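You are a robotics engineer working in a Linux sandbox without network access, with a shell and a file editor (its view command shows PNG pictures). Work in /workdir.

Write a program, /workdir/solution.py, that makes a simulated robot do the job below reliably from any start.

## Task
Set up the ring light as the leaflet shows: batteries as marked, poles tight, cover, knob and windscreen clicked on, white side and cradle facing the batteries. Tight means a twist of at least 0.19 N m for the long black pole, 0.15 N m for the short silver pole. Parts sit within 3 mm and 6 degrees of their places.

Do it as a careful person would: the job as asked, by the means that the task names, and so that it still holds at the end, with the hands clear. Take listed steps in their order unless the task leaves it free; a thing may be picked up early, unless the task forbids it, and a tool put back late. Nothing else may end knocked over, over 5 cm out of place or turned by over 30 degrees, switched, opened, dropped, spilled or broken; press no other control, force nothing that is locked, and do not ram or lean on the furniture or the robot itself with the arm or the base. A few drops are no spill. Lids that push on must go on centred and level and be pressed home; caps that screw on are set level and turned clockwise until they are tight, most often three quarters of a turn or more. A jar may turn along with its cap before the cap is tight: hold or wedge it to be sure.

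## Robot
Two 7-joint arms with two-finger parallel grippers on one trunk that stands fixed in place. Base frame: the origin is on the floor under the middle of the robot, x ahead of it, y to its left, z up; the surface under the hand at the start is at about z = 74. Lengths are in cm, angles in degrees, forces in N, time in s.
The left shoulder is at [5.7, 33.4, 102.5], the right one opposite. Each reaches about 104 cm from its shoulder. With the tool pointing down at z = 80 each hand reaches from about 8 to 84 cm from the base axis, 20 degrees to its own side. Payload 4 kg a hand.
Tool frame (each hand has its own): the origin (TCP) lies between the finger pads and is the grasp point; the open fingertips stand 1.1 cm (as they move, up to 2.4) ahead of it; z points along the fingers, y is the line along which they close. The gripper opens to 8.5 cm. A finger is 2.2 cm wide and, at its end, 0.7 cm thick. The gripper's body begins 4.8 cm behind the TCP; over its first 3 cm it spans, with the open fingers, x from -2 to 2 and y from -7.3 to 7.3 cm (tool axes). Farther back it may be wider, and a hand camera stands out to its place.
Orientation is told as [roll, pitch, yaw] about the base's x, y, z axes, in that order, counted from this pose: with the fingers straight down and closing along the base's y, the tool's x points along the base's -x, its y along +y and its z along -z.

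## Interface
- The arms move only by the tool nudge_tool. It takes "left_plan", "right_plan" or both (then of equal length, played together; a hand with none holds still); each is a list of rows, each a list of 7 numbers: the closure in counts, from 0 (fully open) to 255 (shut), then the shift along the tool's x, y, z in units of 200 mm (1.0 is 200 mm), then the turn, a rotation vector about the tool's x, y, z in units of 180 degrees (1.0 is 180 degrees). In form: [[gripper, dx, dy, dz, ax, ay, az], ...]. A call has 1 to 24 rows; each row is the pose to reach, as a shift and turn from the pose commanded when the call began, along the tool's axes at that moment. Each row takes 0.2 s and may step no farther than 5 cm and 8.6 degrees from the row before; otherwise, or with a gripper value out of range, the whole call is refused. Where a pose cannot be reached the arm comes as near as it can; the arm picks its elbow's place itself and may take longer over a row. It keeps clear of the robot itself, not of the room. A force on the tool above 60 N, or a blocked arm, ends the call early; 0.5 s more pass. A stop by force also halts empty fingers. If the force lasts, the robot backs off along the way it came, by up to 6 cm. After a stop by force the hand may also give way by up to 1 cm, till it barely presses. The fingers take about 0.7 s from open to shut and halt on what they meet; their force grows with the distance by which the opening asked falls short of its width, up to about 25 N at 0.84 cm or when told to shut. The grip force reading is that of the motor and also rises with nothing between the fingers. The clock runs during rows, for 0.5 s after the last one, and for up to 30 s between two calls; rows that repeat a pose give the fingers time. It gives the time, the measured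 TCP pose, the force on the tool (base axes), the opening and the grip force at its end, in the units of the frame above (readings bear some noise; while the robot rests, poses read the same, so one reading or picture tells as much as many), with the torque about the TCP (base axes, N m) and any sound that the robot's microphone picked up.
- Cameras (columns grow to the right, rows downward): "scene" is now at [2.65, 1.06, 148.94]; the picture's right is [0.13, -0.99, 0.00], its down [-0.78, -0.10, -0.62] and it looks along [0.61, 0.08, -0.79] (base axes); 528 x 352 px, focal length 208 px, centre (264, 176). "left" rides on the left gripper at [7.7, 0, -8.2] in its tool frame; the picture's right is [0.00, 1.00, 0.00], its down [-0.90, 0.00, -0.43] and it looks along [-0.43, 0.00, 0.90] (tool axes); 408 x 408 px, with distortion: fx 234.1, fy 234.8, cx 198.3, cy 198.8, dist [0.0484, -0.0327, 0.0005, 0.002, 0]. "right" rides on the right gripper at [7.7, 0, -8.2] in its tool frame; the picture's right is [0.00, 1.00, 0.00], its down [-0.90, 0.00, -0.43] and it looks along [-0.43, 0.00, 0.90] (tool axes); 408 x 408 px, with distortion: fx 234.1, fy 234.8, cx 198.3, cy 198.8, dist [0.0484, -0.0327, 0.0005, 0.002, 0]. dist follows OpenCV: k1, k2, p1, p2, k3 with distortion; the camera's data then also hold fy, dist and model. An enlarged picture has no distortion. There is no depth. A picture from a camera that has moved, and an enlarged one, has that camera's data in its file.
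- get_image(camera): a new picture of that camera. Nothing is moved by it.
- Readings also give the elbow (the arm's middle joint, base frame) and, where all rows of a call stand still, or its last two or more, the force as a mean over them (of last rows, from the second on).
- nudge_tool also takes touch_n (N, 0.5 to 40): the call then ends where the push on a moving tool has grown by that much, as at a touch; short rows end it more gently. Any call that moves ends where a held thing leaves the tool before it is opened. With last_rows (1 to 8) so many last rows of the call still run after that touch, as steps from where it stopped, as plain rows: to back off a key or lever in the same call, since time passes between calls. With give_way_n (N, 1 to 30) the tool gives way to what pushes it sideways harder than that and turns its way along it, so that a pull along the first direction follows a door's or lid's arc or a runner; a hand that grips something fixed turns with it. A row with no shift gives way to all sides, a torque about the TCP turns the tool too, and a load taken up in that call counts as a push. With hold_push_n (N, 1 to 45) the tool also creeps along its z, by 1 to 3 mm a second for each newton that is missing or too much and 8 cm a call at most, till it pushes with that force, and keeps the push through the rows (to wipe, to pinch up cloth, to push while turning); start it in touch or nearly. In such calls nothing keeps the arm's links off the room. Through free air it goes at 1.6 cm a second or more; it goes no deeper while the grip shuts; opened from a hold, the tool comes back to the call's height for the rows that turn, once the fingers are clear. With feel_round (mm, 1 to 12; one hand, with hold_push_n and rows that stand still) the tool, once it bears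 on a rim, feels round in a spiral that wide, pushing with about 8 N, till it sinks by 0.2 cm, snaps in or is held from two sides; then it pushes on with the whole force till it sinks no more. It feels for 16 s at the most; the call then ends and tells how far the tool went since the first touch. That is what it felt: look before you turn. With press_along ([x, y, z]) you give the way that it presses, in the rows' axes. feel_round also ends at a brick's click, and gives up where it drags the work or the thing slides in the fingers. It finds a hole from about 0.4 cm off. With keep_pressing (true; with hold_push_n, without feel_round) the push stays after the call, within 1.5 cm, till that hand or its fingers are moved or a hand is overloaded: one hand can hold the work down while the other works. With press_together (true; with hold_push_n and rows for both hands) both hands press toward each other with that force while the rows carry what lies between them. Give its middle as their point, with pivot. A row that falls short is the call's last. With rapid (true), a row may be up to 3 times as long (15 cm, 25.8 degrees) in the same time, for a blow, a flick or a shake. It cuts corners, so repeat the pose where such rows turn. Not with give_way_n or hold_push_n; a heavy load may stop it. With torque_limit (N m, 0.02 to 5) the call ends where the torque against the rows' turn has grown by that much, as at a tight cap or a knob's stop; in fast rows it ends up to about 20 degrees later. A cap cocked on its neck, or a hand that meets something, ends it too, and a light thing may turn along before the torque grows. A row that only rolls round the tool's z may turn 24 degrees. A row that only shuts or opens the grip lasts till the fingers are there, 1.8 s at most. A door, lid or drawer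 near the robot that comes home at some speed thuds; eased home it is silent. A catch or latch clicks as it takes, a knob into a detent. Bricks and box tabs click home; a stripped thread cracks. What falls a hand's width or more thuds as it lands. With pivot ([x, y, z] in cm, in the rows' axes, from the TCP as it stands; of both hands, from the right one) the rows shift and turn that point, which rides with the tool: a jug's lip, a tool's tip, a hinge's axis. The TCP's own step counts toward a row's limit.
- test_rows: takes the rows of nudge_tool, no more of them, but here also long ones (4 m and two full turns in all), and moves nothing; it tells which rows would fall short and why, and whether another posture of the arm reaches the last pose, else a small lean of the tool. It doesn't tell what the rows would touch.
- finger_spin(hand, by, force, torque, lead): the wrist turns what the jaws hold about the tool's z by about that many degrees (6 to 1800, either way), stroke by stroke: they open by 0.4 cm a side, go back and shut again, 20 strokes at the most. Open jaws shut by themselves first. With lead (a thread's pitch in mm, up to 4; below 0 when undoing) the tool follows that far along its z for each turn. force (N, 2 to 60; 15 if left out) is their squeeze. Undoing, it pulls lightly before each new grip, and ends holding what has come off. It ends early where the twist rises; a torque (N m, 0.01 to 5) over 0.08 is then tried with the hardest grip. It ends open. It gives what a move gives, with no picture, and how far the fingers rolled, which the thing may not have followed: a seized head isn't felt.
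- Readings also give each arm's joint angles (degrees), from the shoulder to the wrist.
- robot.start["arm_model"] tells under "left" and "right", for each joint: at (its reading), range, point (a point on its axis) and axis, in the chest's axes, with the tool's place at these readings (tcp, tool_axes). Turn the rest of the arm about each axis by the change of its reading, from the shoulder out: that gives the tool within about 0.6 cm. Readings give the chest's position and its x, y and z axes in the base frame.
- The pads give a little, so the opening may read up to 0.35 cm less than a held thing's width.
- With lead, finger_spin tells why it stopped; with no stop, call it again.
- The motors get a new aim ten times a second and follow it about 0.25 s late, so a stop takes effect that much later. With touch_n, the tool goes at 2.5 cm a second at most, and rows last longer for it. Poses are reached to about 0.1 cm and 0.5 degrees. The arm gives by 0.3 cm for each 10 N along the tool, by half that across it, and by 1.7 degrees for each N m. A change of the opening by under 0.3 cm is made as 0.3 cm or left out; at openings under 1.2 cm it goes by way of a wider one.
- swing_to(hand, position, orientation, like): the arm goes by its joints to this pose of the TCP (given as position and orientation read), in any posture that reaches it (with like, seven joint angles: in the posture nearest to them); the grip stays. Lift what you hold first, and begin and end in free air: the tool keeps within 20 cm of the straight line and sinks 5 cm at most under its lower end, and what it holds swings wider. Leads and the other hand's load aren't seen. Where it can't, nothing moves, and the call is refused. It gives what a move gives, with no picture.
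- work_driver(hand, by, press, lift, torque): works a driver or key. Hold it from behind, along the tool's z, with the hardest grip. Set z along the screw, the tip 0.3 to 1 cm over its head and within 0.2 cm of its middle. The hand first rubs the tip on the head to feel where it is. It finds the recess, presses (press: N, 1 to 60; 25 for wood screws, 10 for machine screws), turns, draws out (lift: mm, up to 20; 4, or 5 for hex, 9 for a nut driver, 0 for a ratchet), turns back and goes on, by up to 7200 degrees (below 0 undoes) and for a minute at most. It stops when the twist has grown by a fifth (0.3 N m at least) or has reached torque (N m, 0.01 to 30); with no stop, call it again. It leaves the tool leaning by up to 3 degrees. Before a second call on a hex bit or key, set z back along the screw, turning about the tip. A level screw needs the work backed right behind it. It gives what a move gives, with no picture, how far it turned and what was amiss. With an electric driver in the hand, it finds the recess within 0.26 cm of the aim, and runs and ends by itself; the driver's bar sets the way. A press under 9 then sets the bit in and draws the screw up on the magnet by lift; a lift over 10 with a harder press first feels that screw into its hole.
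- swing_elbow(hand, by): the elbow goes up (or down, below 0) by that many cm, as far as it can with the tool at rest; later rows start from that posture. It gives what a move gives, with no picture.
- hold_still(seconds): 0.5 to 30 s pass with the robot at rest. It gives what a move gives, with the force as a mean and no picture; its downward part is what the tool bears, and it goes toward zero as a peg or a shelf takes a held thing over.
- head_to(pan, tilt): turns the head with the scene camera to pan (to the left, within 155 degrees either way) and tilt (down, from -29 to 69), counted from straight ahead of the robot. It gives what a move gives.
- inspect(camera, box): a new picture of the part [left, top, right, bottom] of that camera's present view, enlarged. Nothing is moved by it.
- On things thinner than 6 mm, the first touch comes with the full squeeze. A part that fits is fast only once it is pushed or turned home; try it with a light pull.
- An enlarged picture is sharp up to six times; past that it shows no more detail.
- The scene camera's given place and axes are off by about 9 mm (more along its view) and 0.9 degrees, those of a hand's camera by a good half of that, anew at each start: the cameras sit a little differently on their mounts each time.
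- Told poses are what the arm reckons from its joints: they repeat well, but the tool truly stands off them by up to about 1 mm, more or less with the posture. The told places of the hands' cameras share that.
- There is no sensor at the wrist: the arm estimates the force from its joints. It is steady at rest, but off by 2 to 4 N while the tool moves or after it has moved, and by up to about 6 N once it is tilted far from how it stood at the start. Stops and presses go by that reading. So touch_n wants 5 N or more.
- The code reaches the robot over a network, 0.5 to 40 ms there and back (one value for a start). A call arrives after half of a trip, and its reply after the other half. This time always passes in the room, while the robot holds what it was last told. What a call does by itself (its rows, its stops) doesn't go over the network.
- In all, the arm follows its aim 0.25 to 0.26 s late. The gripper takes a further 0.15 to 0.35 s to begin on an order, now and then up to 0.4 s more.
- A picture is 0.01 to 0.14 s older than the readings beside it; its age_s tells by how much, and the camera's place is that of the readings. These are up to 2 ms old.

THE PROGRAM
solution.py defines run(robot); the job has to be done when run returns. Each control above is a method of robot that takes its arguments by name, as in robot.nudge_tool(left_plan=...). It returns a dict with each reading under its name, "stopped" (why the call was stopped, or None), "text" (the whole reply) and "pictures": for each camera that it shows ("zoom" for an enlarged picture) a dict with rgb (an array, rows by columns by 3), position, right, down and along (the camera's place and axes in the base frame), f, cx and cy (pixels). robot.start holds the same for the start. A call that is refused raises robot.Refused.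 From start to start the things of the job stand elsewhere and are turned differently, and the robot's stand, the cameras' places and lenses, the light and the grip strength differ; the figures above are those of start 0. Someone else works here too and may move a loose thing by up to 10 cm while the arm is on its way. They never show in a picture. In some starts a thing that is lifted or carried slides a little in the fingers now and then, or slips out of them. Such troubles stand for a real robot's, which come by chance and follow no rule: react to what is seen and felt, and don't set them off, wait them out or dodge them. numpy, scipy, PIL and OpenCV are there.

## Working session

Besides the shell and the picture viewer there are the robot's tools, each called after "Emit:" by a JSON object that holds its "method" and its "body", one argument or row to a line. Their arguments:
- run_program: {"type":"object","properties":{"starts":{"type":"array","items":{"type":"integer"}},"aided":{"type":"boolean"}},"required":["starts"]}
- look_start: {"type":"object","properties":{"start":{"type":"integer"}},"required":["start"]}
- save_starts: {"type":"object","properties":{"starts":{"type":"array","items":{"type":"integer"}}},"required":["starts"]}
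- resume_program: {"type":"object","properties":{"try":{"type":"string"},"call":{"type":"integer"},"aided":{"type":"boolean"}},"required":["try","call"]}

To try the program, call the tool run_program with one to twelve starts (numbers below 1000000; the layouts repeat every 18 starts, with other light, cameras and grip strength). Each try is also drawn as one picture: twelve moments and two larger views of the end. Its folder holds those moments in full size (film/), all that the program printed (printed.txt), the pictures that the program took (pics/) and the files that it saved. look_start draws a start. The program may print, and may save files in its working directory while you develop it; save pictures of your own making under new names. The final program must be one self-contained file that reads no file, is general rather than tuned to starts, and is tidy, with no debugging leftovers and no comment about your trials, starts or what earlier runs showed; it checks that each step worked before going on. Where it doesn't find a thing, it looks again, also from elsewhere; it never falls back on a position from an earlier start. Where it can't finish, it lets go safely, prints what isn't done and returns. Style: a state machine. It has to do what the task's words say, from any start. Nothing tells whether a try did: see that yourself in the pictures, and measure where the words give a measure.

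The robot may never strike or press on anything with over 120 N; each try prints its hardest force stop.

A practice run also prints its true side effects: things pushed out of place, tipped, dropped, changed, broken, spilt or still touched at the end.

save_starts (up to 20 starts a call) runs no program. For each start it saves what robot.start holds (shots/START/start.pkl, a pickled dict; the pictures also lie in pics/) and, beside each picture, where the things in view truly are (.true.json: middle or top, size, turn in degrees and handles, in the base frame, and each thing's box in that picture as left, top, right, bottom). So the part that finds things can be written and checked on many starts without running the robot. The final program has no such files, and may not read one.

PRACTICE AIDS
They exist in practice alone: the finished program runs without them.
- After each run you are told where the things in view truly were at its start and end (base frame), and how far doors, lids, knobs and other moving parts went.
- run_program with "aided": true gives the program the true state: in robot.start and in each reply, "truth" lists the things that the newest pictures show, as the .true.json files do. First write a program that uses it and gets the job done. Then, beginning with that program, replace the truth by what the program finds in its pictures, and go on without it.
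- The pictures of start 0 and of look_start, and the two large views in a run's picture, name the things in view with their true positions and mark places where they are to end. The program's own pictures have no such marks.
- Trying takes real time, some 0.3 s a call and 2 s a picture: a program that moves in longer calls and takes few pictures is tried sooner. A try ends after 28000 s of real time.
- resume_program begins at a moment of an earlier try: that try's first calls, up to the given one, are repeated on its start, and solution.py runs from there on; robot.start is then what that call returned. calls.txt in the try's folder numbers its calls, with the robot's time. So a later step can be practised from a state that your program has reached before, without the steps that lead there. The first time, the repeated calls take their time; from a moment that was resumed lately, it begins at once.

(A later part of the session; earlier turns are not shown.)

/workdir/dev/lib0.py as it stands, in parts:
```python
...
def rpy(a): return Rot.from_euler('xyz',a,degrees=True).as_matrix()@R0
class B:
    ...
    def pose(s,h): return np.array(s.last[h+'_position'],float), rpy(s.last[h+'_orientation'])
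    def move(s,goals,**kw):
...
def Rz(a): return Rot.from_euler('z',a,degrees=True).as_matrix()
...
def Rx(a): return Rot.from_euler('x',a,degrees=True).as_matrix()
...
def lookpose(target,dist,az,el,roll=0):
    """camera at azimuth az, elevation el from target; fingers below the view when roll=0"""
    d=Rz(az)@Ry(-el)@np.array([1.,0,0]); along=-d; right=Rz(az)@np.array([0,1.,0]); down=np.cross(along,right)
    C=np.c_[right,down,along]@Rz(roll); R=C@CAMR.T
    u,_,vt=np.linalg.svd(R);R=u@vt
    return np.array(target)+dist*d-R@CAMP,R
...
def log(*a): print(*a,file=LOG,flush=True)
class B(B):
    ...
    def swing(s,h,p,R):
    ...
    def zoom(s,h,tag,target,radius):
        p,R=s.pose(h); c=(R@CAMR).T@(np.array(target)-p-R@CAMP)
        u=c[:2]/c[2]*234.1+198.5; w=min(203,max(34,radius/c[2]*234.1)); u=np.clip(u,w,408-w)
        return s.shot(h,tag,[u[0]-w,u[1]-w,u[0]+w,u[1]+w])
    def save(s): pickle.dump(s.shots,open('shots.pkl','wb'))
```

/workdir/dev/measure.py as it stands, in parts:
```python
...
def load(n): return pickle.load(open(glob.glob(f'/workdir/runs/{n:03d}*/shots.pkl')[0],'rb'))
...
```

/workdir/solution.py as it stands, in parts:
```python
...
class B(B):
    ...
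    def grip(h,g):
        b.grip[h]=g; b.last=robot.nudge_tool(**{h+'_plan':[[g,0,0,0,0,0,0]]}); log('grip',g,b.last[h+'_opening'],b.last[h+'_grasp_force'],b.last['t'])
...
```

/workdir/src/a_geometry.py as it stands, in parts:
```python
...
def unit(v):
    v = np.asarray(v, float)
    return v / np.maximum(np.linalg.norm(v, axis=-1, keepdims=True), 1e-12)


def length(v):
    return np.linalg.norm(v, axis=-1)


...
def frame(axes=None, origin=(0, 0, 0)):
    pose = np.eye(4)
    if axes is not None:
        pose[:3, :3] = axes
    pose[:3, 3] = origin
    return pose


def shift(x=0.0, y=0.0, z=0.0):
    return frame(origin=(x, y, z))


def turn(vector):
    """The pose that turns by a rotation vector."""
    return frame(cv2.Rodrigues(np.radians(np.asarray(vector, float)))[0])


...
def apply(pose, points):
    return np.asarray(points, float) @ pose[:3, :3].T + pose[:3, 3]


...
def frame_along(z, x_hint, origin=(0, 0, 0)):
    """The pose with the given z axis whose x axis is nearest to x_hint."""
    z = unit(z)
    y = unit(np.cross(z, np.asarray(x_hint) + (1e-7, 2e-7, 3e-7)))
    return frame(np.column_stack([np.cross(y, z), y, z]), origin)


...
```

View /workdir/start0/pics/000_scene.png

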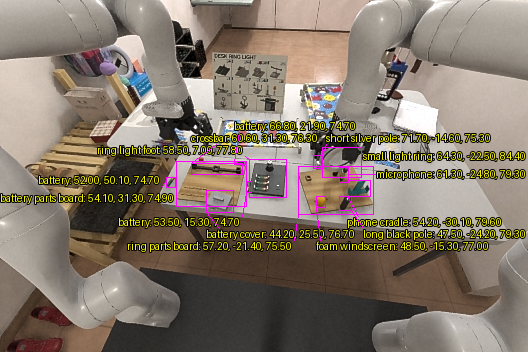

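```bash
cd /workdir && ls shots/0 shots/0/pics && cat > dev/truth.py <<'E'
import json,glob,sys
def truth(s):
    out={}
    for f in sorted(glob.glob(f'/workdir/shots/{s}/**/*.true.json',recursive=True)):
        d=json.load(open(f))
        d=d if isinstance(d,list) else d.get('things',d)
        for t in d:
            out[(t['name'],tuple(t.get('centre',t.get('top',[]))))]=t
    return list(out.values())
if __name__=='__main__':
    for s in sys.argv[1:]:
        print('--',s)
        for t in truth(s): print({k:v for k,v in t.items() if k not in('box',)})
E
python dev/truth.py 0 3; cat dev/measure.py; cat dev/mont.py
```

```text
shots/0:
pics
start.pkl

shots/0/pics:
000_left.json
000_left.png
000_left.true.json
000_right.json
000_right.png
000_right.true.json
000_scene.json
000_scene.png
000_scene.true.json
-- 0
{'name': 'ring light foot', 'centre': [58.5, 7.0, 77.8], 'size': [15.0, 17.0, 7.6], 'yaw': -90.0, 'tilt': 0, 'foot_top_z': [74.0, 81.6]}
{'name': 'crossbar', 'centre': [60.6, 31.3, 76.3], 'size': [23.1, 2.8, 2.4], 'yaw': -90.0, 'tilt': 0, 'foot_top_z': [75.1, 77.5]}
{'name': 'small light ring', 'centre': [64.3, -22.5, 84.4], 'size': [16.0, 2.3, 18.6], 'yaw': -74.0, 'tilt': 0, 'foot_top_z': [75.1, 93.7]}
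{'name': 'phone cradle', 'centre': [54.2, -30.1, 79.6], 'size': [8.0, 2.2, 9.0], 'yaw': -74.0, 'tilt': 0, 'foot_top_z': [75.1, 84.1]}
{'name': 'microphone', 'centre': [61.3, -24.8, 79.3], 'size': [2.1, 2.1, 8.4], 'yaw': 111.0, 'tilt': 0, 'foot_top_z': [75.1, 83.5]}
{'name': 'battery', 'centre': [53.5, 15.3, 74.7], 'size': [5.0, 1.4, 1.4], 'yaw': -180.0, 'tilt': 99, 'foot_top_z': [73.9, 75.5]}
{'name': 'battery', 'centre': [52.0, 50.1, 74.7], 'size': [5.0, 1.4, 1.4], 'yaw': -11.0, 'tilt': 18, 'foot_top_z': [73.8, 75.6]}
{'name': 'battery', 'centre': [66.8, 21.9, 74.7], 'size': [5.0, 1.4, 1.4], 'yaw': 95.0, 'tilt': 135, 'foot_top_z': [73.7, 75.7]}
{'name': 'battery cover', 'centre': [44.2, 25.5, 76.7], 'size': [6.8, 8.7, 3.2], 'yaw': 168.0, 'tilt': 0, 'foot_top_z': [75.1, 78.3]}
{'name': 'dimmer knob', 'centre': [66.1, 40.4, 75.4], 'size': [2.5, 2.5, 1.8], 'yaw': -6.0, 'tilt': 29, 'foot_top_z': [73.9, 76.8]}
{'name': 'long black pole', 'centre': [47.5, -24.2, 79.3], 'size': [2.6, 2.6, 8.4], 'yaw': 108.0, 'tilt': 0, 'foot_top_z': [75.1, 83.5]}
{'name': 'short silver pole', 'centre': [71.7, -14.6, 75.3], 'size': [2.6, 2.6, 7.0], 'yaw': -72.0, 'tilt': 90, 'foot_top_z': [73.7, 76.9]}
{'name': 'foam windscreen', 'centre': [48.5, -15.3, 77.0], 'size': [3.5, 3.5, 3.8], 'yaw': 147.0, 'tilt': 0, 'foot_top_z': [75.1, 78.9]}
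{'name': 'battery parts board', 'centre': [54.1, 31.3, 74.9], 'size': [26.0, 21.0, 1.9], 'yaw': -90.0, 'tilt': 0, 'foot_top_z': [74.0, 75.9]}
{'name': 'ring parts board', 'centre': [57.2, -21.4, 75.5], 'size': [26.0, 21.0, 3.1], 'yaw': -74.0, 'tilt': 0, 'foot_top_z': [74.0, 77.1]}
-- 3
{'name': 'ring light foot', 'centre': [63.5, -3.0, 77.8], 'size': [15.0, 17.0, 7.6], 'yaw': -90.0, 'tilt': 0, 'foot_top_z': [74.0, 81.6]}
{'name': 'crossbar', 'centre': [69.8, 22.6, 76.3], 'size': [23.1, 2.8, 2.4], 'yaw': -86.0, 'tilt': 0, 'foot_top_z': [75.1, 77.5]}
{'name': 'small light ring', 'centre': [68.6, -30.4, 84.4], 'size': [16.0, 2.3, 18.6], 'yaw': -81.0, 'tilt': 0, 'foot_top_z': [75.1, 93.7]}
{'name': 'phone cradle', 'centre': [57.6, -36.7, 79.6], 'size': [8.0, 2.2, 9.0], 'yaw': -81.0, 'tilt': 0, 'foot_top_z': [75.1, 84.1]}
{'name': 'microphone', 'centre': [62.9, -17.5, 79.3], 'size': [2.1, 2.1, 8.4], 'yaw': 156.0, 'tilt': 0, 'foot_top_z': [75.1, 83.5]}
{'name': 'battery', 'centre': [63.8, 23.2, 75.8], 'size': [5.0, 1.4, 1.4], 'yaw': 78.0, 'tilt': 18, 'foot_top_z': [74.9, 76.7]}
{'name': 'battery', 'centre': [49.7, 32.0, 74.7], 'size': [5.0, 1.4, 1.4], 'yaw': 108.0, 'tilt': 144, 'foot_top_z': [73.7, 75.7]}
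{'name': 'battery', 'centre': [54.5, 22.1, 75.8], 'size': [5.0, 1.4, 1.4], 'yaw': -165.0, 'tilt': 18, 'foot_top_z': [74.9, 76.7]}
{'name': 'battery cover', 'centre': [60.2, 13.8, 76.7], 'size': [6.8, 8.7, 3.2], 'yaw': -55.0, 'tilt': 0, 'foot_top_z': [75.1, 78.3]}
{'name': 'dimmer knob', 'centre': [57.2, 36.0, 75.4], 'size': [2.5, 2.5, 1.8], 'yaw': -114.0, 'tilt': 35, 'foot_top_z': [73.7, 77.0]}
{'name': 'long black pole', 'centre': [50.0, -19.6, 79.3], 'size': [2.6, 2.6, 8.4], 'yaw': 13.0, 'tilt': 0, 'foot_top_z': [75.1, 83.5]}
{'name': 'short silver pole', 'centre': [56.5, -20.3, 78.6], 'size': [2.6, 2.6, 7.0], 'yaw': 40.0, 'tilt': 0, 'foot_top_z': [75.1, 82.1]}
{'name': 'foam windscreen', 'centre': [63.8, -40.5, 77.0], 'size': [3.5, 3.5, 3.8], 'yaw': -89.0, 'tilt': 0, 'foot_top_z': [75.1, 78.9]}
{'name': 'battery parts board', 'centre': [63.3, 22.2, 74.9], 'size': [26.0, 21.0, 1.9], 'yaw': -86.0, 'tilt': 0, 'foot_top_z': [74.0, 75.9]}
{'name': 'ring parts board', 'centre': [61.7, -28.4, 75.5], 'size': [26.0, 21.0, 3.1], 'yaw': -81.0, 'tilt': 0, 'foot_top_z': [74.0, 77.1]}
{'name': 'side panel tube', 'centre': [76.2, 47.7, 74.5], 'size': [16.5, 1.0, 1.1], 'yaw': -85.0, 'tilt': 31, 'foot_top_z': [73.8, 75.2]}
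import pickle,glob,sys,inspect
sys.path.insert(0,'/workdir/dev')
exec(open('/workdir/src/a_geometry.py').read()); exec(open('/workdir/dev/shapes_p.py').read())
from mont import mont
import lib0
np.set_printoptions(precision=3,suppress=True,linewidth=200)
def ortho(M): u,_,v=np.linalg.svd(M); return u@v
NOM=frame(ortho(lib0.CAMR),(7.67,0,-8.1))
class V:
    def __init__(s,c,src='cam'):
        s.told=frame(ortho(np.c_[c['right'],c['down'],c['along']]),c['position']); h=c['hand']
        s.tool=frame(lib0.rpy(c['read'][h+'_orientation']),c['read'][h+'_position'])
        if src=='tcp': s.told=s.tool@NOM
        s.f=c['f'];s.c=np.array([c['cx'],c['cy']])-.5;s.rgb=c['rgb']
        s.img=cv2.GaussianBlur(np.sqrt(c['rgb'].astype(np.float32)+10),(0,0),.8); s.own=np.zeros(6)
def d6(x): return frame(turn(x[3:6])[:3,:3],x[:3])
def proj(v,P,X):
    c=apply(invert(P),X); return c[:,:2]/c[:,2:]*v.f+v.c
def match(v,uv,n,sig):
    L=int(3*sig+3); k=np.arange(-L,L+1); t=np.c_[-n[:,1],n[:,0]]
    pr=0
    for j in(-2,0,2):
        q=(uv[:,None]+k[None,:,None]*n[:,None]+j*t[:,None]).astype(np.float32)
        pr=pr+cv2.remap(v.img,q[...,0],q[...,1],cv2.INTER_LINEAR)/3
    g=length(pr[:,2:]-pr[:,:-2])/2; a,b,c=g[:,:-2],g[:,1:-1],g[:,2:]
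    pk=(b>=a)&(b>c)&(b>.1); off=k[2:-2]+np.where(pk,.5*(a-c)/np.minimum(a-2*b+c,-1e-6),0)
    w=pk*b/(b+.4)*np.exp(-.5*(off/sig)**2)
    sw=w.sum(1); return (w*off).sum(1)/(sw+1e-9), sw/(sw+.25)
def solve(views,items,mount,free_mount=True,own=(.03,.07),sigs=(.4,.3,.2,.15,.1,.07,.05,.04,.03,.03),out=None,h=408,cols=4):
    """items: dict(fn,pose,par(free names),views(idx))"""
    for it in items:
        it.setdefault('val',{}); df={k:p.default for k,p in inspect.signature(it['fn']).parameters.items()}
        for k in it.get('par',[]): it['val'].setdefault(k,df[k])
        it['val0']=dict(it['val'])
    N=6+6*len(views)
    for it in items: it['o']=N; N+=6+len(it.get('par',[]))
    for si,sg in enumerate(sigs):
      for rep in range(2):
        H=np.zeros((N,N));g=np.zeros(N);tot=[];ims=[v.rgb[:,:,::-1].copy() for v in views]
        for it in items:
            sh=it['fn'](**it['val']); alt=[it['fn'](**{**it['val'],k:it['val'][k]+1e-5}) for k in it.get('par',[])]
            for vi in it.get('views',range(len(views))):
                v=views[vi];P=v.told@d6(mount)@d6(v.own);eye=apply(invert(it['pose']),P[:3,3])
                idx,pt,nr,ol=sh.visible_edges(eye); X=apply(it['pose'],pt);uv=proj(v,P,X)
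                ok=np.all((uv>8)&(uv<400),1)
                if ok.sum()<3: continue
                idx,pt,X,uv=idx[ok],pt[ok],X[ok],uv[ok]
                t=unit(proj(v,P,apply(it['pose'],pt+.01*sh.rows[idx,3:6]))-uv); n=np.c_[t[:,1],-t[:,0]]
                sc=v.f/length(X.mean(0)-P[:3,3])
                r,w=match(v,uv,n,max(1.0,sg*sc)); w=w/(max(.7,.03*sc)**2)/3
                J=np.zeros((len(uv),N))
                for k in range(6):
                    e=np.zeros(6);e[k]=1e-4
                    J[:,k]=J[:,6+6*vi+k]=dot(proj(v,P@d6(e),X)-uv,n)/1e-4
                    J[:,it['o']+k]=dot(proj(v,P,apply(it['pose']@d6(e),pt))-uv,n)/1e-4
                for k,a in enumerate(alt):
                    if len(a.rows)==len(sh.rows): J[:,it['o']+6+k]=np.clip(dot(proj(v,P,apply(it['pose'],a.edge_points(eye)[0][idx]))-uv,n)/1e-5,-5*sc,5*sc)
                H+=J.T@(J*w[:,None]);g+=J.T@(w*r);tot.append(np.sqrt((w*r*r).sum()/w.sum())/sc)
                for u in uv: cv2.circle(ims[vi],(int(u[0]*16),int(u[1]*16)),10,(255,0,255),-1,cv2.LINE_AA,4)
        pr=np.zeros(N);cur=np.zeros(N);pr[:6]=[4,4,4,4,4,4] if free_mount else 1e12;cur[:6]=mount if free_mount else 0
        for vi,v in enumerate(views): pr[6+6*vi:12+6*vi]=np.repeat(1/np.array(own)**2,3)*(1 if si>2 else 100);cur[6+6*vi:12+6*vi]=v.own
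        for it in items:
            pr[it['o']:it['o']+6]=it.get('damp',[1,1,1,.01,.01,.01])
            for k,nm in enumerate(it.get('par',[])): pr[it['o']+6+k]=25 if si>1 else 1e4;cur[it['o']+6+k]=it['val'][nm]-it['val0'][nm]
        x=np.linalg.solve(H+np.diag(pr),g-pr*cur); mount=mount+x[:6]
        for vi,v in enumerate(views): v.own=v.own+x[6+6*vi:12+6*vi]
        for it in items:
            it['pose']=it['pose']@d6(x[it['o']:it['o']+6])
            for k,nm in enumerate(it.get('par',[])): it['val'][nm]+=x[it['o']+6+k]
    print('mount',mount,'rms cm',np.mean(tot).round(4),'own rms',np.sqrt(np.mean([v.own**2 for v in views],0)))
    for it in items: print(it['fn'].__name__,it['pose'][:3,3],turn_of(it['pose']),','.join(f'{k}={v:.2f}' for k,v in it['val'].items()))
    if out: cv2.imwrite(out,mont(ims,cols,h))
    return mount,ims
def load(n): return pickle.load(open(glob.glob(f'/workdir/runs/{n:03d}*/shots.pkl')[0],'rb'))
def P(x,y,z,yaw): return shift(x,y,z)@turn((0,0,yaw))
#!/usr/bin/env python3
"""mont.py out cols height files..."""
import sys, cv2, numpy as np, os
def mont(ims, cols, h=None, labels=None):
    if h: ims=[cv2.resize(i,(int(round(i.shape[1]*h/i.shape[0])),h),interpolation=cv2.INTER_CUBIC if h>i.shape[0] else cv2.INTER_AREA) for i in ims]
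    W=max(i.shape[1] for i in ims); H=max(i.shape[0] for i in ims)
    rows=(len(ims)+cols-1)//cols
    out=np.zeros((rows*H,cols*W,3),np.uint8)
    for k,i in enumerate(ims):
        r,c=divmod(k,cols); out[r*H:r*H+i.shape[0],c*W:c*W+i.shape[1]]=i
        if labels: cv2.putText(out,labels[k],(c*W+3,r*H+13),0,0.42,(0,255,255),1)
    return out
if __name__=='__main__':
    fs=sys.argv[4:]
    cv2.imwrite(sys.argv[1],mont([cv2.imread(f) for f in fs],int(sys.argv[2]),int(sys.argv[3]),[os.path.basename(f)[:-4] for f in fs]))
```

```bash
cd /workdir && cat > dev/lib1.py <<'E'
# experiment helpers on 4x4 poses (after a_geometry + lib0)
def DOWN(yaw,p=(0,0,0)): return frame(rpy([0,0,yaw]),p)
def P(x,y,z,yaw): return shift(x,y,z)@turn((0,0,yaw))
class X(B):
    def __init__(s,robot):
        B.__init__(s,robot); s.n=0
    def T(s,h): p,R=s.pose(h); return frame(R,p)
    def rep(s,h,tag):
        r=s.last; extra={k:v for k,v in r.items() if not k.startswith(('left_','right_','chest','head')) and k not in('t','text','pictures','truth','stopped')}
        log('%-9s t=%.1f'%(tag,r['t']),np.array(r[h+'_position']),np.array(r[h+'_orientation']),'F',np.array(r[h+'_contact_force']),'M',np.array(r[h+'_ft_torque']),'w',r[h+'_opening'],r[h+'_grasp_force'],'q7',round(r[h+'_joint angles'][6]),(r['stopped'] or '')[:150],extra or '')
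    def mv(s,h,T,tag=None,**k):
        s.move({h:(T[:3,3],T[:3,:3])},**k)
        e=length(s.T(h)[:3,3]-T[:3,3])
        if tag or s.last['stopped'] or e>.3: s.rep(h,tag or 'mv%.1f'%e)
    def g(s,h,c,tag=None):
        s.grip[h]=c; s.last=s.r.nudge_tool(**{h+'_plan':[[c,0,0,0,0,0,0]]})
        if tag: s.rep(h,tag)
    def w(s,h,cm,tag=None): s.g(h,int(255*(1-cm/8.5)),tag)
    def press(s,h,f,rows=8,tag='press',**k):
        s.last=s.r.nudge_tool(**{h+'_plan':[[s.grip[h],0,0,0,0,0,0]]*rows},hold_push_n=f,**k); s.rep(h,tag+str(f))
    def pick(s,h,T,w,c=255,up=100):
        s.grip[h]=int(255*(1-w/8.5)); U=T.copy();U[2,3]=up
        s.mv(h,U); s.mv(h,T@shift(z=-3)); s.mv(h,T,touch_n=8); s.g(h,c,'grip'); s.mv(h,shift(z=4)@T); s.mv(h,U)
    def away(s,h,w,up=100):
        s.w(h,w); T=s.T(h); s.mv(h,T@shift(z=-3)); U=s.T(h);U[2,3]=max(up,U[2,3]); s.mv(h,U)
    def head(s,tag,target,radius):
        c=s.r.start['pictures']['scene'] if 'scene' in s.r.start.get('pictures',{}) else s.cam()
        d=np.array(target)-c['position']; z=d@c['along']; u=np.array([d@c['right'],d@c['down']])/z*c['f']+[c['cx'],c['cy']]; w=max(29.5,radius/z*c['f'])
        s.r.inspect(camera='scene',box=[int(u[0]-1.5*w),int(u[1]-w),int(u[0]+1.5*w),int(u[1]+w)])
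    def cam(s):
        if not hasattr(s,'_c'): s._c=s.r.get_image(camera='scene')['pictures']['scene']
        return s._c
    def truth(s,*names):
        r=s.r.get_image(camera='scene')
        for t in r.get('truth',[]):
            if any(n in t['name'] for n in names): log('   truth',t['name'],t['centre'],t['yaw'],t['tilt'],{k:v for k,v in t.items() if k not in('name','centre','yaw','tilt','size','box','foot_top_z')})
E
cat > dev/exp.sh <<'E'
#!/bin/bash
# exp.sh file : builds an experiment as solution.py
cd /workdir; cat src/a_geometry.py dev/lib0.py <(echo 'def unit(v): v=np.asarray(v,float); return v/np.maximum(np.linalg.norm(v,axis=-1,keepdims=True),1e-12)') dev/lib1.py $1 > solution.py
E
chmod +x dev/exp.sh
cat > dev/e1.py <<'E'
def run(robot):
    b=X(robot); F=P(63.5,-3,74,-90); L='left';R='right'
    b.swing(L,[50,25,108],rpy([0,0,-100])); b.swing(R,[50,-20,110],rpy([0,0,90]))
    p,Rr=lookpose([60,-1,77],20,-120,30); b.mv(R,frame(Rr,p+[0,0,18])); b.mv(R,frame(Rr,p),'look')
    def see(t,c=(60.5,-.5,76.5),r=5): b.zoom(R,t,c,r)
    # battery 1: yaw 78 (+x of battery presumably the + end); goal yaw -90
    for k,(c,yaw,y) in enumerate([((63.8,23.2,75.8),78,0),((54.5,22.1,75.8),-165,-3),((49.7,32,74.7),108,-6)]):
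        g=yaw if 90<=yaw%360<=280 else yaw+180
        b.pick(L,DOWN(g,np.array(c)+[0,0,1.95]),3,up=88)
        G=DOWN(-90+g-yaw,apply(F,(-2.5,y,2.33+1.95)))
        b.mv(L,DOWN(180,G[:3,3]+[0,0,10])); b.mv(L,shift(z=2)@G); b.zoom(L,'own',G[:3,3],4)
        b.mv(L,shift(z=-.3)@G,'touch',touch_n=5); log(b.last['text']) if k==0 else 0; see('touch')
        for f in((5,8,12,16,22) if k==0 else (20,) if k==1 else ()): b.press(L,f)
        if k==0: log(b.last['text'])
        see('pressed')
        if k==1:
            b.mv(L,shift(z=.3)@b.T(L),'pull');b.mv(L,shift(z=.2)@b.T(L),'pull'); b.press(L,20)
        b.away(L,2,88); see('after'); b.truth('battery')
    b.save()
E
dev/exp.sh dev/e1.py
```

```text
(no output)
```

Emit:
{"method": "run_program", "body": {
  "starts": [3],
  "aided": true
}}

```text
start 3: the program ran to its end; ended at 108 s after 64 calls; force stops 1, the hardest at 74 N; side effects: light pole low on the floor; picture: runs/009_start3/film.png
truly, at the start (base frame, cm): ring light foot middle [63.5, -3.0, 77.8], turned -90.0 degrees; crossbar middle [69.8, 22.6, 76.3], turned -86.0 degrees; small light ring middle [68.6, -30.4, 84.4], turned -81.0 degrees; phone cradle middle [57.6, -36.7, 79.6], turned -81.0 degrees; microphone middle [62.9, -17.5, 79.3], turned 156.0 degrees; battery middle [63.8, 23.2, 75.8], turned 78.0 degrees; battery middle [49.7, 32.0, 74.7], turned 108.0 degrees; battery middle [54.5, 22.1, 75.8], turned -165.0 degrees; battery cover middle [60.2, 13.8, 76.7], turned -55.0 degrees; dimmer knob middle [57.2, 36.0, 75.4], turned -114.0 degrees; long black pole middle [50.0, -19.6, 79.3], turned 13.0 degrees; short silver pole middle [56.5, -20.3, 78.6], turned 40.0 degrees; foam windscreen middle [63.8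, -40.5, 77.0], turned -89.0 degrees; battery parts board middle [63.3, 22.2, 74.9], turned -86.0 degrees; ring parts board middle [61.7, -28.4, 75.5], turned -81.0 degrees; side panel tube middle [76.2, 47.7, 74.5], turned -85.0 degrees
truly, at the end (base frame, cm): ring light foot middle [63.5, -3.0, 77.8], turned -90.0 degrees; crossbar middle [69.8, 22.6, 76.3], turned -86.0 degrees; small light ring middle [68.6, -30.4, 84.4], turned -81.0 degrees; phone cradle middle [57.6, -36.7, 79.6], turned -81.0 degrees; microphone middle [62.9, -17.5, 79.3], turned 156.0 degrees; battery middle [63.5, -0.5, 76.3], turned -90.0 degrees; battery middle [48.8, 24.7, 74.7], turned 107.0 degrees; battery middle [54.7, 21.1, 75.8], turned -164.0 degrees; battery cover middle [60.2, 13.8, 76.7], turned -55.0 degrees; dimmer knob middle [57.2, 36.0, 75.4], turned -114.0 degrees; foam windscreen middle [63.8, -40.5, 77.0], turned -89.0 degrees; ring parts board middle [61.7, -28.4, 75.5], turned -81.0 degrees; battery parts board middle [63.3, 22.2, 74.9], turned -86.0 degrees; A-marked shoe rack shelf middle [91.5, 5.5, 75.9], turned 5.0 degrees
```

```bash
cd /workdir && cat runs/009*/log.txt | cut -c1-330; ls runs/009*/pics | grep png | tr '\n' ' '
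```

```text
swing left 5.9 12.9 [ 10.  19.   0.  78.  -0.  84. -90.] [ 11.  19.   1.  78.  -0.  84. -90.] [-0.04  0.01  0.04] None
swing right 6.0 13.2 [  16.   20.    0.   72.   -0.   88. -106.] [  16.   20.   -0.   72.    0.   88. -106.] [0.01 0.02 0.02] None
look      t=34.6 [55.26 -9.24 87.11] [   8.1   80.  -112.4] F [ 0.4 -0.9 -1.8] M [-0.03 -0.29  0.03] w 8.53 0.1 q7 0 stopped in row 5 (right hand): the force on the tool passed its limit at 74 N (the readings are from after the stop); the commanded pose is now the me {"right joints allow a turn about the tool's z of": [350.0, -1
grip      t=40.2 [63.73 23.18 77.72] [   0.2    0.2 -102. ] F [ 0.9  1.4 -0.2] M [0.07 0.11 0.34] w 1.4 41.6 q7 -86  {"left joints allow a turn about the tool's z of": [300.0, -120.0], 'stops so far': '1, the hardest at 74 N'}
touch     t=48.9 [63.53 -0.48 78.41] [-0.3  0.  89.8] F [ 2.5 -0.2 -4.5] M [0.21 0.25 0.35] w 1.4 41.5 q7 47 stopped in row 1 (left hand): the force on the tool changed by as much as was asked; the commanded pose now lies on the row's line, as far along as th {"left joints allow a turn about the tool's z of": [140.0, -250.0], 's
t: 48.9
left_position: [63.53, -0.48, 78.41]
left_orientation: [-0.3, 0.0, 89.8]
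left_contact_force: [2.5, -0.2, -4.5]
left_ft_torque: [0.21, 0.25, 0.35]
left_opening: 1.4
left_grasp_force: 41.5
left_joint angles: [20.1, 66.2, -29.5, 49.2, 28.9, 70.0, 46.6]
left_elbow: [42.19, 20.4, 119.7]
right_position: [55.36, -9.26, 87.24]
right_orientation: [10.8, 82.3, -109.6]
right_contact_force: [0.3, 1.0, -1.6]
right_ft_torque: [-0.13, -0.09, -0.1]
right_opening: 8.53
right_grasp_force: 0.2
right_joint angles: [5.5, 62.1, 13.5, 124.4, 61.0, -95.7, 0.7]
right_elbow: [43.12, -30.0, 122.0]
left joints allow a turn about the tool's z of: [140.0, -250.0]
chest position: [-0.0, 0.02, 102.49]
chest axes: [[1.0, 0.0, -0.0001], [0.0, 1.0, 0.0], [0.0001, 0.0, 1.0]]
head pan, tilt: [1.9, 50.6]
stops so far: 1, the hardest at 74 N
stopped in row 1 (left hand): the force on the tool changed by as much as was asked; the commanded pose now lies on the row's line, as far along as the tool got
press5    t=51.0 [63.51 -0.47 78.2 ] [-0.4  0.  89.8] F [-0.9  2.8  5.1] M [0.11 0.28 0.28] w 1.4 41.9 q7 46  {"left joints allow a turn about the tool's z of": [140.0, -250.0], 'heard': 'snap', 'stops so far': '1, the hardest at 74 N'}
press8    t=53.1 [63.51 -0.47 78.19] [-0.4  0.1 89.8] F [-2.   3.6  7.7] M [0.08 0.3  0.24] w 1.4 41.9 q7 47  {"left joints allow a turn about the tool's z of": [140.0, -250.0], 'stops so far': '1, the hardest at 74 N'}
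press12   t=55.2 [63.51 -0.47 78.17] [-0.6  0.2 89.8] F [-2.   4.2 11.4] M [0.05 0.29 0.2 ] w 1.4 41.6 q7 46  {"left joints allow a turn about the tool's z of": [140.0, -250.0], 'stops so far': '1, the hardest at 74 N'}
press16   t=57.3 [63.51 -0.47 78.17] [-0.6  0.2 89.8] F [-3.7  5.4 15.7] M [0.05 0.33 0.21] w 1.4 42.0 q7 46  {"left joints allow a turn about the tool's z of": [140.0, -250.0], 'stops so far': '1, the hardest at 74 N'}
press22   t=59.4 [63.53 -0.49 78.12] [-0.5  0.2 89.7] F [-6.1  6.2 21. ] M [0.25 0.31 0.2 ] w 1.4 42.2 q7 47  {"left joints allow a turn about the tool's z of": [140.0, -250.0], 'stops so far': '1, the hardest at 74 N'}
t: 59.4
left_position: [63.53, -0.49, 78.12]
left_orientation: [-0.5, 0.2, 89.7]
left_contact_force: [-6.1, 6.2, 21.0]
left_mean force: [-5.77, 6.51, 20.65]
left_ft_torque: [0.25, 0.31, 0.2]
left_opening: 1.4
left_grasp_force: 42.2
left_joint angles: [20.0, 66.3, -29.5, 49.7, 28.9, 69.1, 46.7]
left_elbow: [42.29, 20.49, 119.71]
right_position: [55.31, -9.25, 87.27]
right_orientation: [11.1, 82.3, -109.3]
right_contact_force: [0.3, 1.0, -1.6]
right_mean force: [0.25, 1.02, -1.62]
right_ft_torque: [-0.13, -0.09, -0.07]
right_opening: 8.53
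right_grasp_force: 0.1
right_joint angles: [5.5, 62.1, 13.5, 124.4, 61.0, -95.7, 0.7]
right_elbow: [43.12, -30.0, 122.0]
left joints allow a turn about the tool's z of: [140.0, -250.0]
chest position: [-0.06, 0.03, 102.49]
chest axes: [[1.0, 0.0, 0.0006], [0.0, 1.0, -0.0001], [-0.0006, 0.0001, 1.0]]
head pan, tilt: [1.9, 50.6]
stops so far: 1, the hardest at 74 N
mv1.6     t=61.7 [63.5  -0.48 79.48] [ 0.   0.2 89.6] F [1.4 1.4 0.7] M [0.04 0.29 0.06] w 2.04 0.0 q7 47  {"left joints allow a turn about the tool's z of": [140.0, -250.0], 'stops so far': '1, the hardest at 74 N'}
   truth battery [63.5, -0.5, 76.3] -90.0 22 {}
   truth battery [49.7, 32.0, 74.7] 108.0 144 {}
   truth battery [54.5, 22.1, 75.8] -165.0 18 {}
   truth battery cover [60.2, 13.8, 76.7] -55.0 0 {}
   truth battery parts board [63.3, 22.2, 74.9] -86.0 0 {}
mv0.5     t=68.8 [54.5  22.14 78.25] [   0.     0.1 -165. ] F [-0.3  1.3  1.4] M [0.04 0.03 0.17] w 3.04 0.2 q7 -34 stopped in row 1 (left hand): the force on the tool changed by as much as was asked; the commanded pose now lies on the row's line, as far along as th {"left joints allow a turn about the tool's z of": [250.0, -200
grip      t=70.1 [54.53 22.15 78.35] [   0.     0.2 -165. ] F [-0.2  2.2  2.5] M [-0.08 -0.13  0.17] w 1.2 41.9 q7 -34  {"left joints allow a turn about the tool's z of": [250.0, -200.0], 'stops so far': '1, the hardest at 74 N'}
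mv0.1     t=70.9 [54.51 22.14 81.64] [   0.    -0.2 -165. ] F [1.1 1.7 0. ] M [-0.08  0.    0.14] w 0.0 29.1 q7 -33 stopped in row 1 (left hand): the held thing left the tool; the commanded pose is now the measured one {"left joints allow a turn about the tool's z of": [250.0, -200.0], 'stops so far': '1, the hardest at 74 N', '
touch     t=77.9 [60.46 -0.48 77.99] [  0.   -0.2 -90. ] F [0.7 1.3 2.9] M [0.02 0.14 0.36] w 0.0 31.8 q7 -116  {"left joints allow a turn about the tool's z of": [320.0, -70.0], 'stops so far': '1, the hardest at 74 N'}
press20   t=80.0 [60.46 -0.49 77.98] [  0.2  -0.1 -90. ] F [-5.8  5.4 20. ] M [0.16 0.3  0.36] w 0.0 32.3 q7 -117  {"left joints allow a turn about the tool's z of": [330.0, -80.0], 'stops so far': '1, the hardest at 74 N'}
pull      t=80.7 [60.46 -0.49 77.98] [  0.2  -0.1 -90. ] F [-3.8  4.  15.3] M [0.12 0.27 0.35] w 0.0 32.2 q7 -117  {"left joints allow a turn about the tool's z of": [320.0, -80.0], 'stops so far': '1, the hardest at 74 N'}
pull      t=81.4 [60.46 -0.49 77.98] [  0.2  -0.1 -90. ] F [-3.5  3.9 14.2] M [0.12 0.25 0.38] w 0.0 32.4 q7 -117  {"left joints allow a turn about the tool's z of": [320.0, -80.0], 'stops so far': '1, the hardest at 74 N'}
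press20   t=83.5 [60.46 -0.49 77.98] [  0.2  -0.1 -89.9] F [-5.7  5.4 19.9] M [0.16 0.3  0.38] w 0.0 32.1 q7 -117  {"left joints allow a turn about the tool's z of": [330.0, -80.0], 'stops so far': '1, the hardest at 74 N'}
mv1.3     t=86.2 [60.43 -0.48 79.74] [  0.1  -0.1 -90. ] F [-0.3  1.7  0.3] M [-0.18  0.22  0.34] w 2.0 0.2 q7 -117  {"left joints allow a turn about the tool's z of": [320.0, -70.0], 'stops so far': '1, the hardest at 74 N'}
   truth battery [63.5, -0.5, 76.3] -90.0 22 {}
   truth battery [49.7, 32.0, 74.7] 108.0 144 {}
   truth battery [54.7, 21.1, 75.8] -164.0 108 {}
   truth battery cover [60.2, 13.8, 76.7] -55.0 0 {}
   truth battery parts board [63.3, 22.2, 74.9] -86.0 0 {}
grip      t=95.7 [49.68 32.   76.65] [ -0.1   0.3 108. ] F [1.  0.8 0. ] M [0.29 0.22 0.2 ] w 0.0 33.7 q7 44  {"left joints allow a turn about the tool's z of": [160.0, -300.0], 'stops so far': '1, the hardest at 74 N'}
touch     t=104.3 [57.55 -0.43 78.05] [  0.2  -0.1 -90. ] F [0.9 1.3 0.5] M [-0.03  0.07 -0.04] w 0.0 33.4 q7 -117  {"left joints allow a turn about the tool's z of": [330.0, -80.0], 'stops so far': '1, the hardest at 74 N'}
   truth battery [63.5, -0.5, 76.3] -90.0 22 {}
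   truth battery [48.8, 24.7, 74.7] 107.0 144 {}
   truth battery [54.7, 21.1, 75.8] -164.0 108 {}
   truth battery cover [60.2, 13.8, 76.7] -55.0 0 {}
   truth battery parts board [63.3, 22.2, 74.9] -86.0 0 {}
000_left.png 000_right.png 000_scene.png 018_zoom.png 020_zoom.png 028_zoom.png 033_zoom.png 034_scene.png 045_zoom.png 047_zoom.png 049_zoom.png 058_zoom.png 059_scene.png 070_zoom.png 072_zoom.png 073_zoom.png 078_zoom.png 079_scene.png 
```

View /workdir/runs/009_start3/film.png

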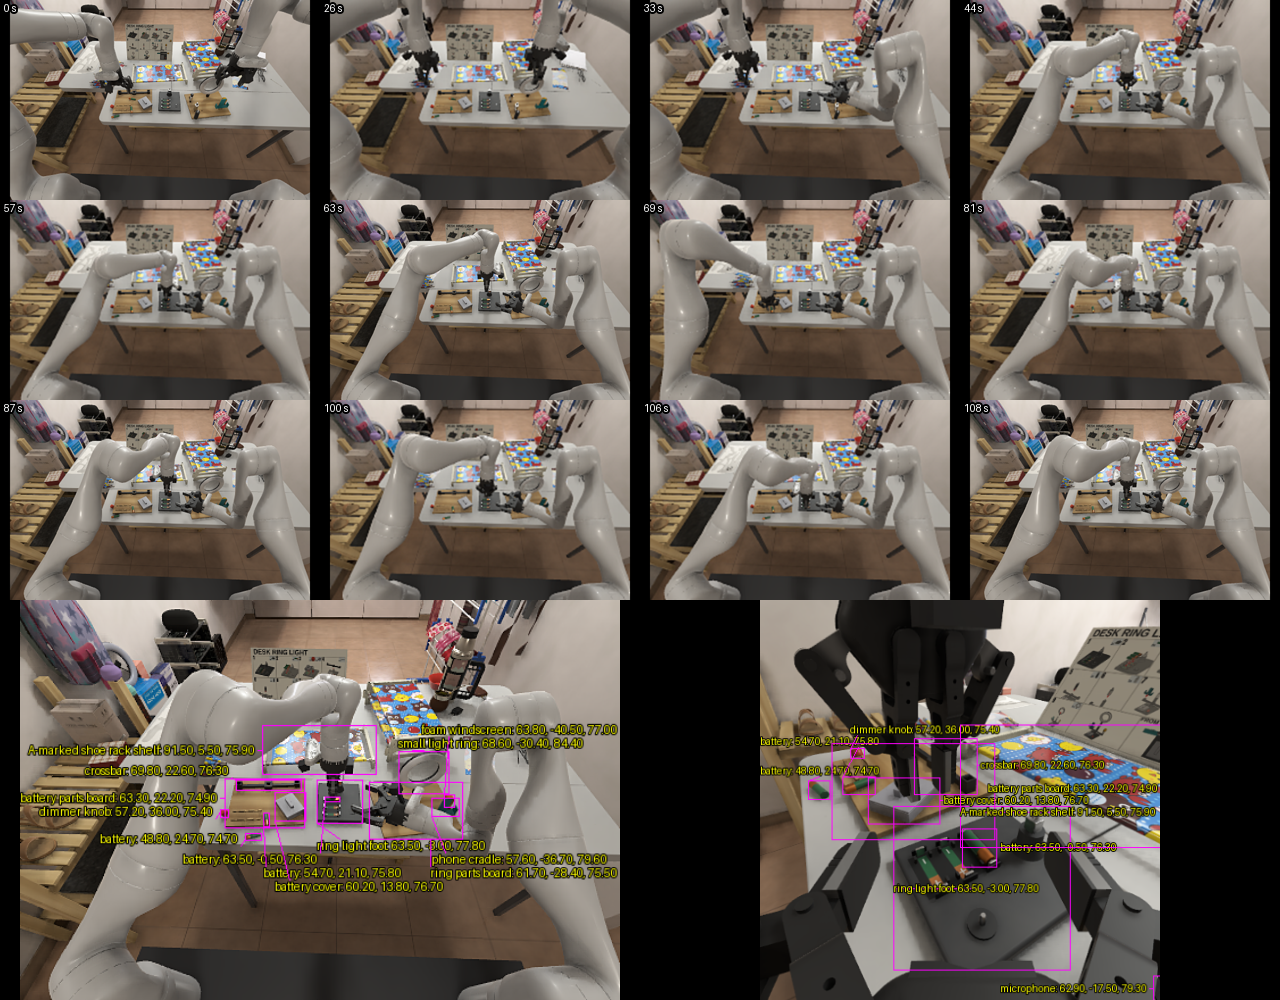

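```bash
cd /workdir && python - <<'E'
s=open('dev/lib1.py').read()
s=s.replace("k.startswith(('left_','right_','chest','head'))","k.startswith(('left','right','chest','head ','stops'))").replace("(r['stopped'] or '')[:150]","(r['stopped'] or '').replace('stopped in row','row')[:110]")
s+='''
    def where(s,h,name,near):
        r=s.r.get_image(camera=h); c=[t for t in r['truth'] if t['name']==name]
        t=min(c,key=lambda t:length(np.array(t['centre'][:2])-near[:2])); log('where',name,t['centre'],t['yaw'],t['tilt'])
        return np.array(t['centre']),t['yaw']
'''
open('dev/lib1.py','w').write(s)
E
cat > dev/e2.py <<'E'
def run(robot):
    b=X(robot); F=P(63.5,-3,74,-90); L='left';R='right'
    b.swing(L,[50,25,108],rpy([0,0,-100])); b.swing(R,[45,-20,110],rpy([0,0,90]))
    p,Rr=lookpose([61,-2,80],24,-150,30); b.mv(R,frame(Rr,p+[0,0,18])); b.mv(R,frame(Rr,p+[0,0,3]),'look')
    def see(t,c=(60.5,-.5,76.5),r=5): b.zoom(R,t,c,r)
    for k,(c,y) in enumerate([((63.8,23.2,75.8),0),((49.7,32,74.7),-6),((54.5,22.1,75.8),-3)]):
        b.mv(L,DOWN(180,[c[0],c[1],88])); c,yaw=b.where(L,'battery',c)
        g=yaw if 90<=yaw%360<=280 else yaw+180
        off=(-1.85 if k==2 else 0)
        if k==2:
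            b.pick(L,DOWN(g,c+[0,0,1.95]+off*Rz(yaw)[:,0]),3,up=82); b.mv(L,DOWN(g,c+[4,0,1.97]+off*Rz(yaw)[:,0])); b.away(L,3,86); c,yaw=b.where(L,'battery',c)
        b.pick(L,DOWN(g,c+[0,0,1.95]),3,up=88)
        G=DOWN(-90+g-yaw,apply(F,(-2.5+[0,.25,0][k],y+[0,0,.25][k],2.33+1.95)))
        b.mv(L,DOWN(180,G[:3,3]+[0,0,10])); b.mv(L,shift(z=2)@G)
        b.mv(L,shift(z=-.3)@G,'touch',touch_n=6); see('touch')
        b.press(L,8)
        if k==0:
            for i in range(5): b.last=robot.nudge_tool(left_plan=[[255,0,0,-.3/20,0,0,0]]*2); b.rep(L,'pull')
            b.press(L,8,12)
        b.away(L,2,88); see('after'); b.truth('battery')
    # cover
    b.mv(L,DOWN(180,[60,14,90])); c,yaw=b.where(L,'battery cover',(60,14))
    b.pick(L,DOWN(yaw-90,[c[0],c[1],75.1+2.1+2.4]),3,up=92)
    def under(tag,d,r):
        T=b.T(L); U=frame(lookpose([42,-14,96],20,40,5)[1],[58,3,100]); b.mv(L,DOWN(-90,[58,10,102])); b.mv(L,frame(Rx(-70)@rpy([0,0,-90]),[55,6,104])); b.zoom(R,tag,apply(b.T(L),(0,0,d)),r); b.mv(L,DOWN(-90,[58,10,102])); b.mv(L,DOWN(180,[60,0,92]))
    under('cover',3.6,6.5)
    G=DOWN(180,apply(F,(-2.5,-3,1.6+2.1+2.4))); b.mv(L,shift(z=2)@G); b.zoom(L,'own',G[:3,3],7); b.mv(L,shift(z=-.3)@G,'touch',touch_n=6); see('touch',r=7)
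    for f in(4,8,12,16,22): b.press(L,f)
    see('cover',r=7); b.away(L,3,92); b.truth('cover')
    b.mv(L,DOWN(-90,[57,34,90])); c,yaw=b.where(L,'dimmer knob',(57,36))
    ax=np.array([-.07*.574,.574,.819]); T=frame_along(-ax,[0,1,0],c+ax*1.9)
    b.pick(L,T,4,up=92); under('knob',2,2.2)
    G=DOWN(180,apply(F,(4.5,-4.5,1.9+.9+1.9))); b.mv(L,shift(z=3)@G); b.zoom(L,'own',G[:3,3],4); b.mv(L,shift(z=-.3)@G,'touch',touch_n=6); see('touch',G[:3,3]-[0,0,2],3)
    for f in(4,8,12,16,22): b.press(L,f)
    see('knob',G[:3,3]-[0,0,2],3); b.away(L,4,92); b.truth('knob')
    b.mv(L,DOWN(-90,[66,20,90])); c,yaw=b.where(L,'crossbar',(70,22))
    b.pick(L,DOWN(yaw,[c[0],c[1],75.1+.3+2.35]),4.5,up=92); under('bar',2,2.5)
    G=DOWN(-90,apply(F,(0,5.5,4.6+.3+2.35))); b.mv(L,shift(z=5)@G); b.zoom(L,'own',G[:3,3]+[0,0,2],5); b.mv(L,shift(z=-.3)@G,'touch',touch_n=6); see('touch',G[:3,3]-[0,0,2],4)
    for f in(4,8,16): b.press(L,f)
    b.away(L,4.5,95); see('bar',G[:3,3]-[0,0,2],4);  b.truth('crossbar','foot')
    b.mv(L,DOWN(-90,[50,25,105]))
    b.save()
E
dev/exp.sh dev/e2.py
```

```text
(no output)
```

Emit:
{"method": "run_program", "body": {
  "starts": [3],
  "aided": true
}}

```text
start 3: the program ran to its end; ended at 237 s after 155 calls; force stops 0; side effects: none; picture: runs/010_start3/film.png
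truly, at the start (base frame, cm): ring light foot middle [63.5, -3.0, 77.8], turned -90.0 degrees; crossbar middle [69.8, 22.6, 76.3], turned -86.0 degrees; small light ring middle [68.6, -30.4, 84.4], turned -81.0 degrees; phone cradle middle [57.6, -36.7, 79.6], turned -81.0 degrees; microphone middle [62.9, -17.5, 79.3], turned 156.0 degrees; battery middle [63.8, 23.2, 75.8], turned 78.0 degrees; battery middle [49.7, 32.0, 74.7], turned 108.0 degrees; battery middle [54.5, 22.1, 75.8], turned -165.0 degrees; battery cover middle [60.2, 13.8, 76.7], turned -55.0 degrees; dimmer knob middle [57.2, 36.0, 75.4], turned -114.0 degrees; long black pole middle [50.0, -19.6, 79.3], turned 13.0 degrees; short silver pole middle [56.5, -20.3, 78.6], turned 40.0 degrees; foam windscreen middle [63.8, -40.5, 77.0], turned -89.0 degrees; battery parts board middle [63.3, 22.2, 74.9], turned -86.0 degrees; ring parts board middle [61.7, -28.4, 75.5], turned -81.0 degrees; side panel tube middle [76.2, 47.7, 74.5], turned -85.0 degrees
truly, at the end (base frame, cm): ring light foot middle [63.5, -3.0, 77.8], turned -90.0 degrees; crossbar middle [69.0, -3.1, 79.8], turned -90.0 degrees; small light ring middle [68.6, -30.4, 84.4], turned -81.0 degrees; phone cradle middle [57.6, -36.7, 79.6], turned -81.0 degrees; battery middle [54.2, 21.8, 75.8], turned -165.0 degrees; battery cover middle [60.5, -0.5, 77.2], turned -90.0 degrees; dimmer knob middle [59.0, -7.5, 76.8], turned 160.0 degrees; long black pole middle [50.0, -19.6, 79.3], turned 13.0 degrees; foam windscreen middle [63.8, -40.5, 77.0], turned -89.0 degrees; battery parts board middle [63.1, 22.2, 74.9], turned -86.0 degrees; ring parts board middle [61.7, -28.4, 75.5], turned -81.0 degrees
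```

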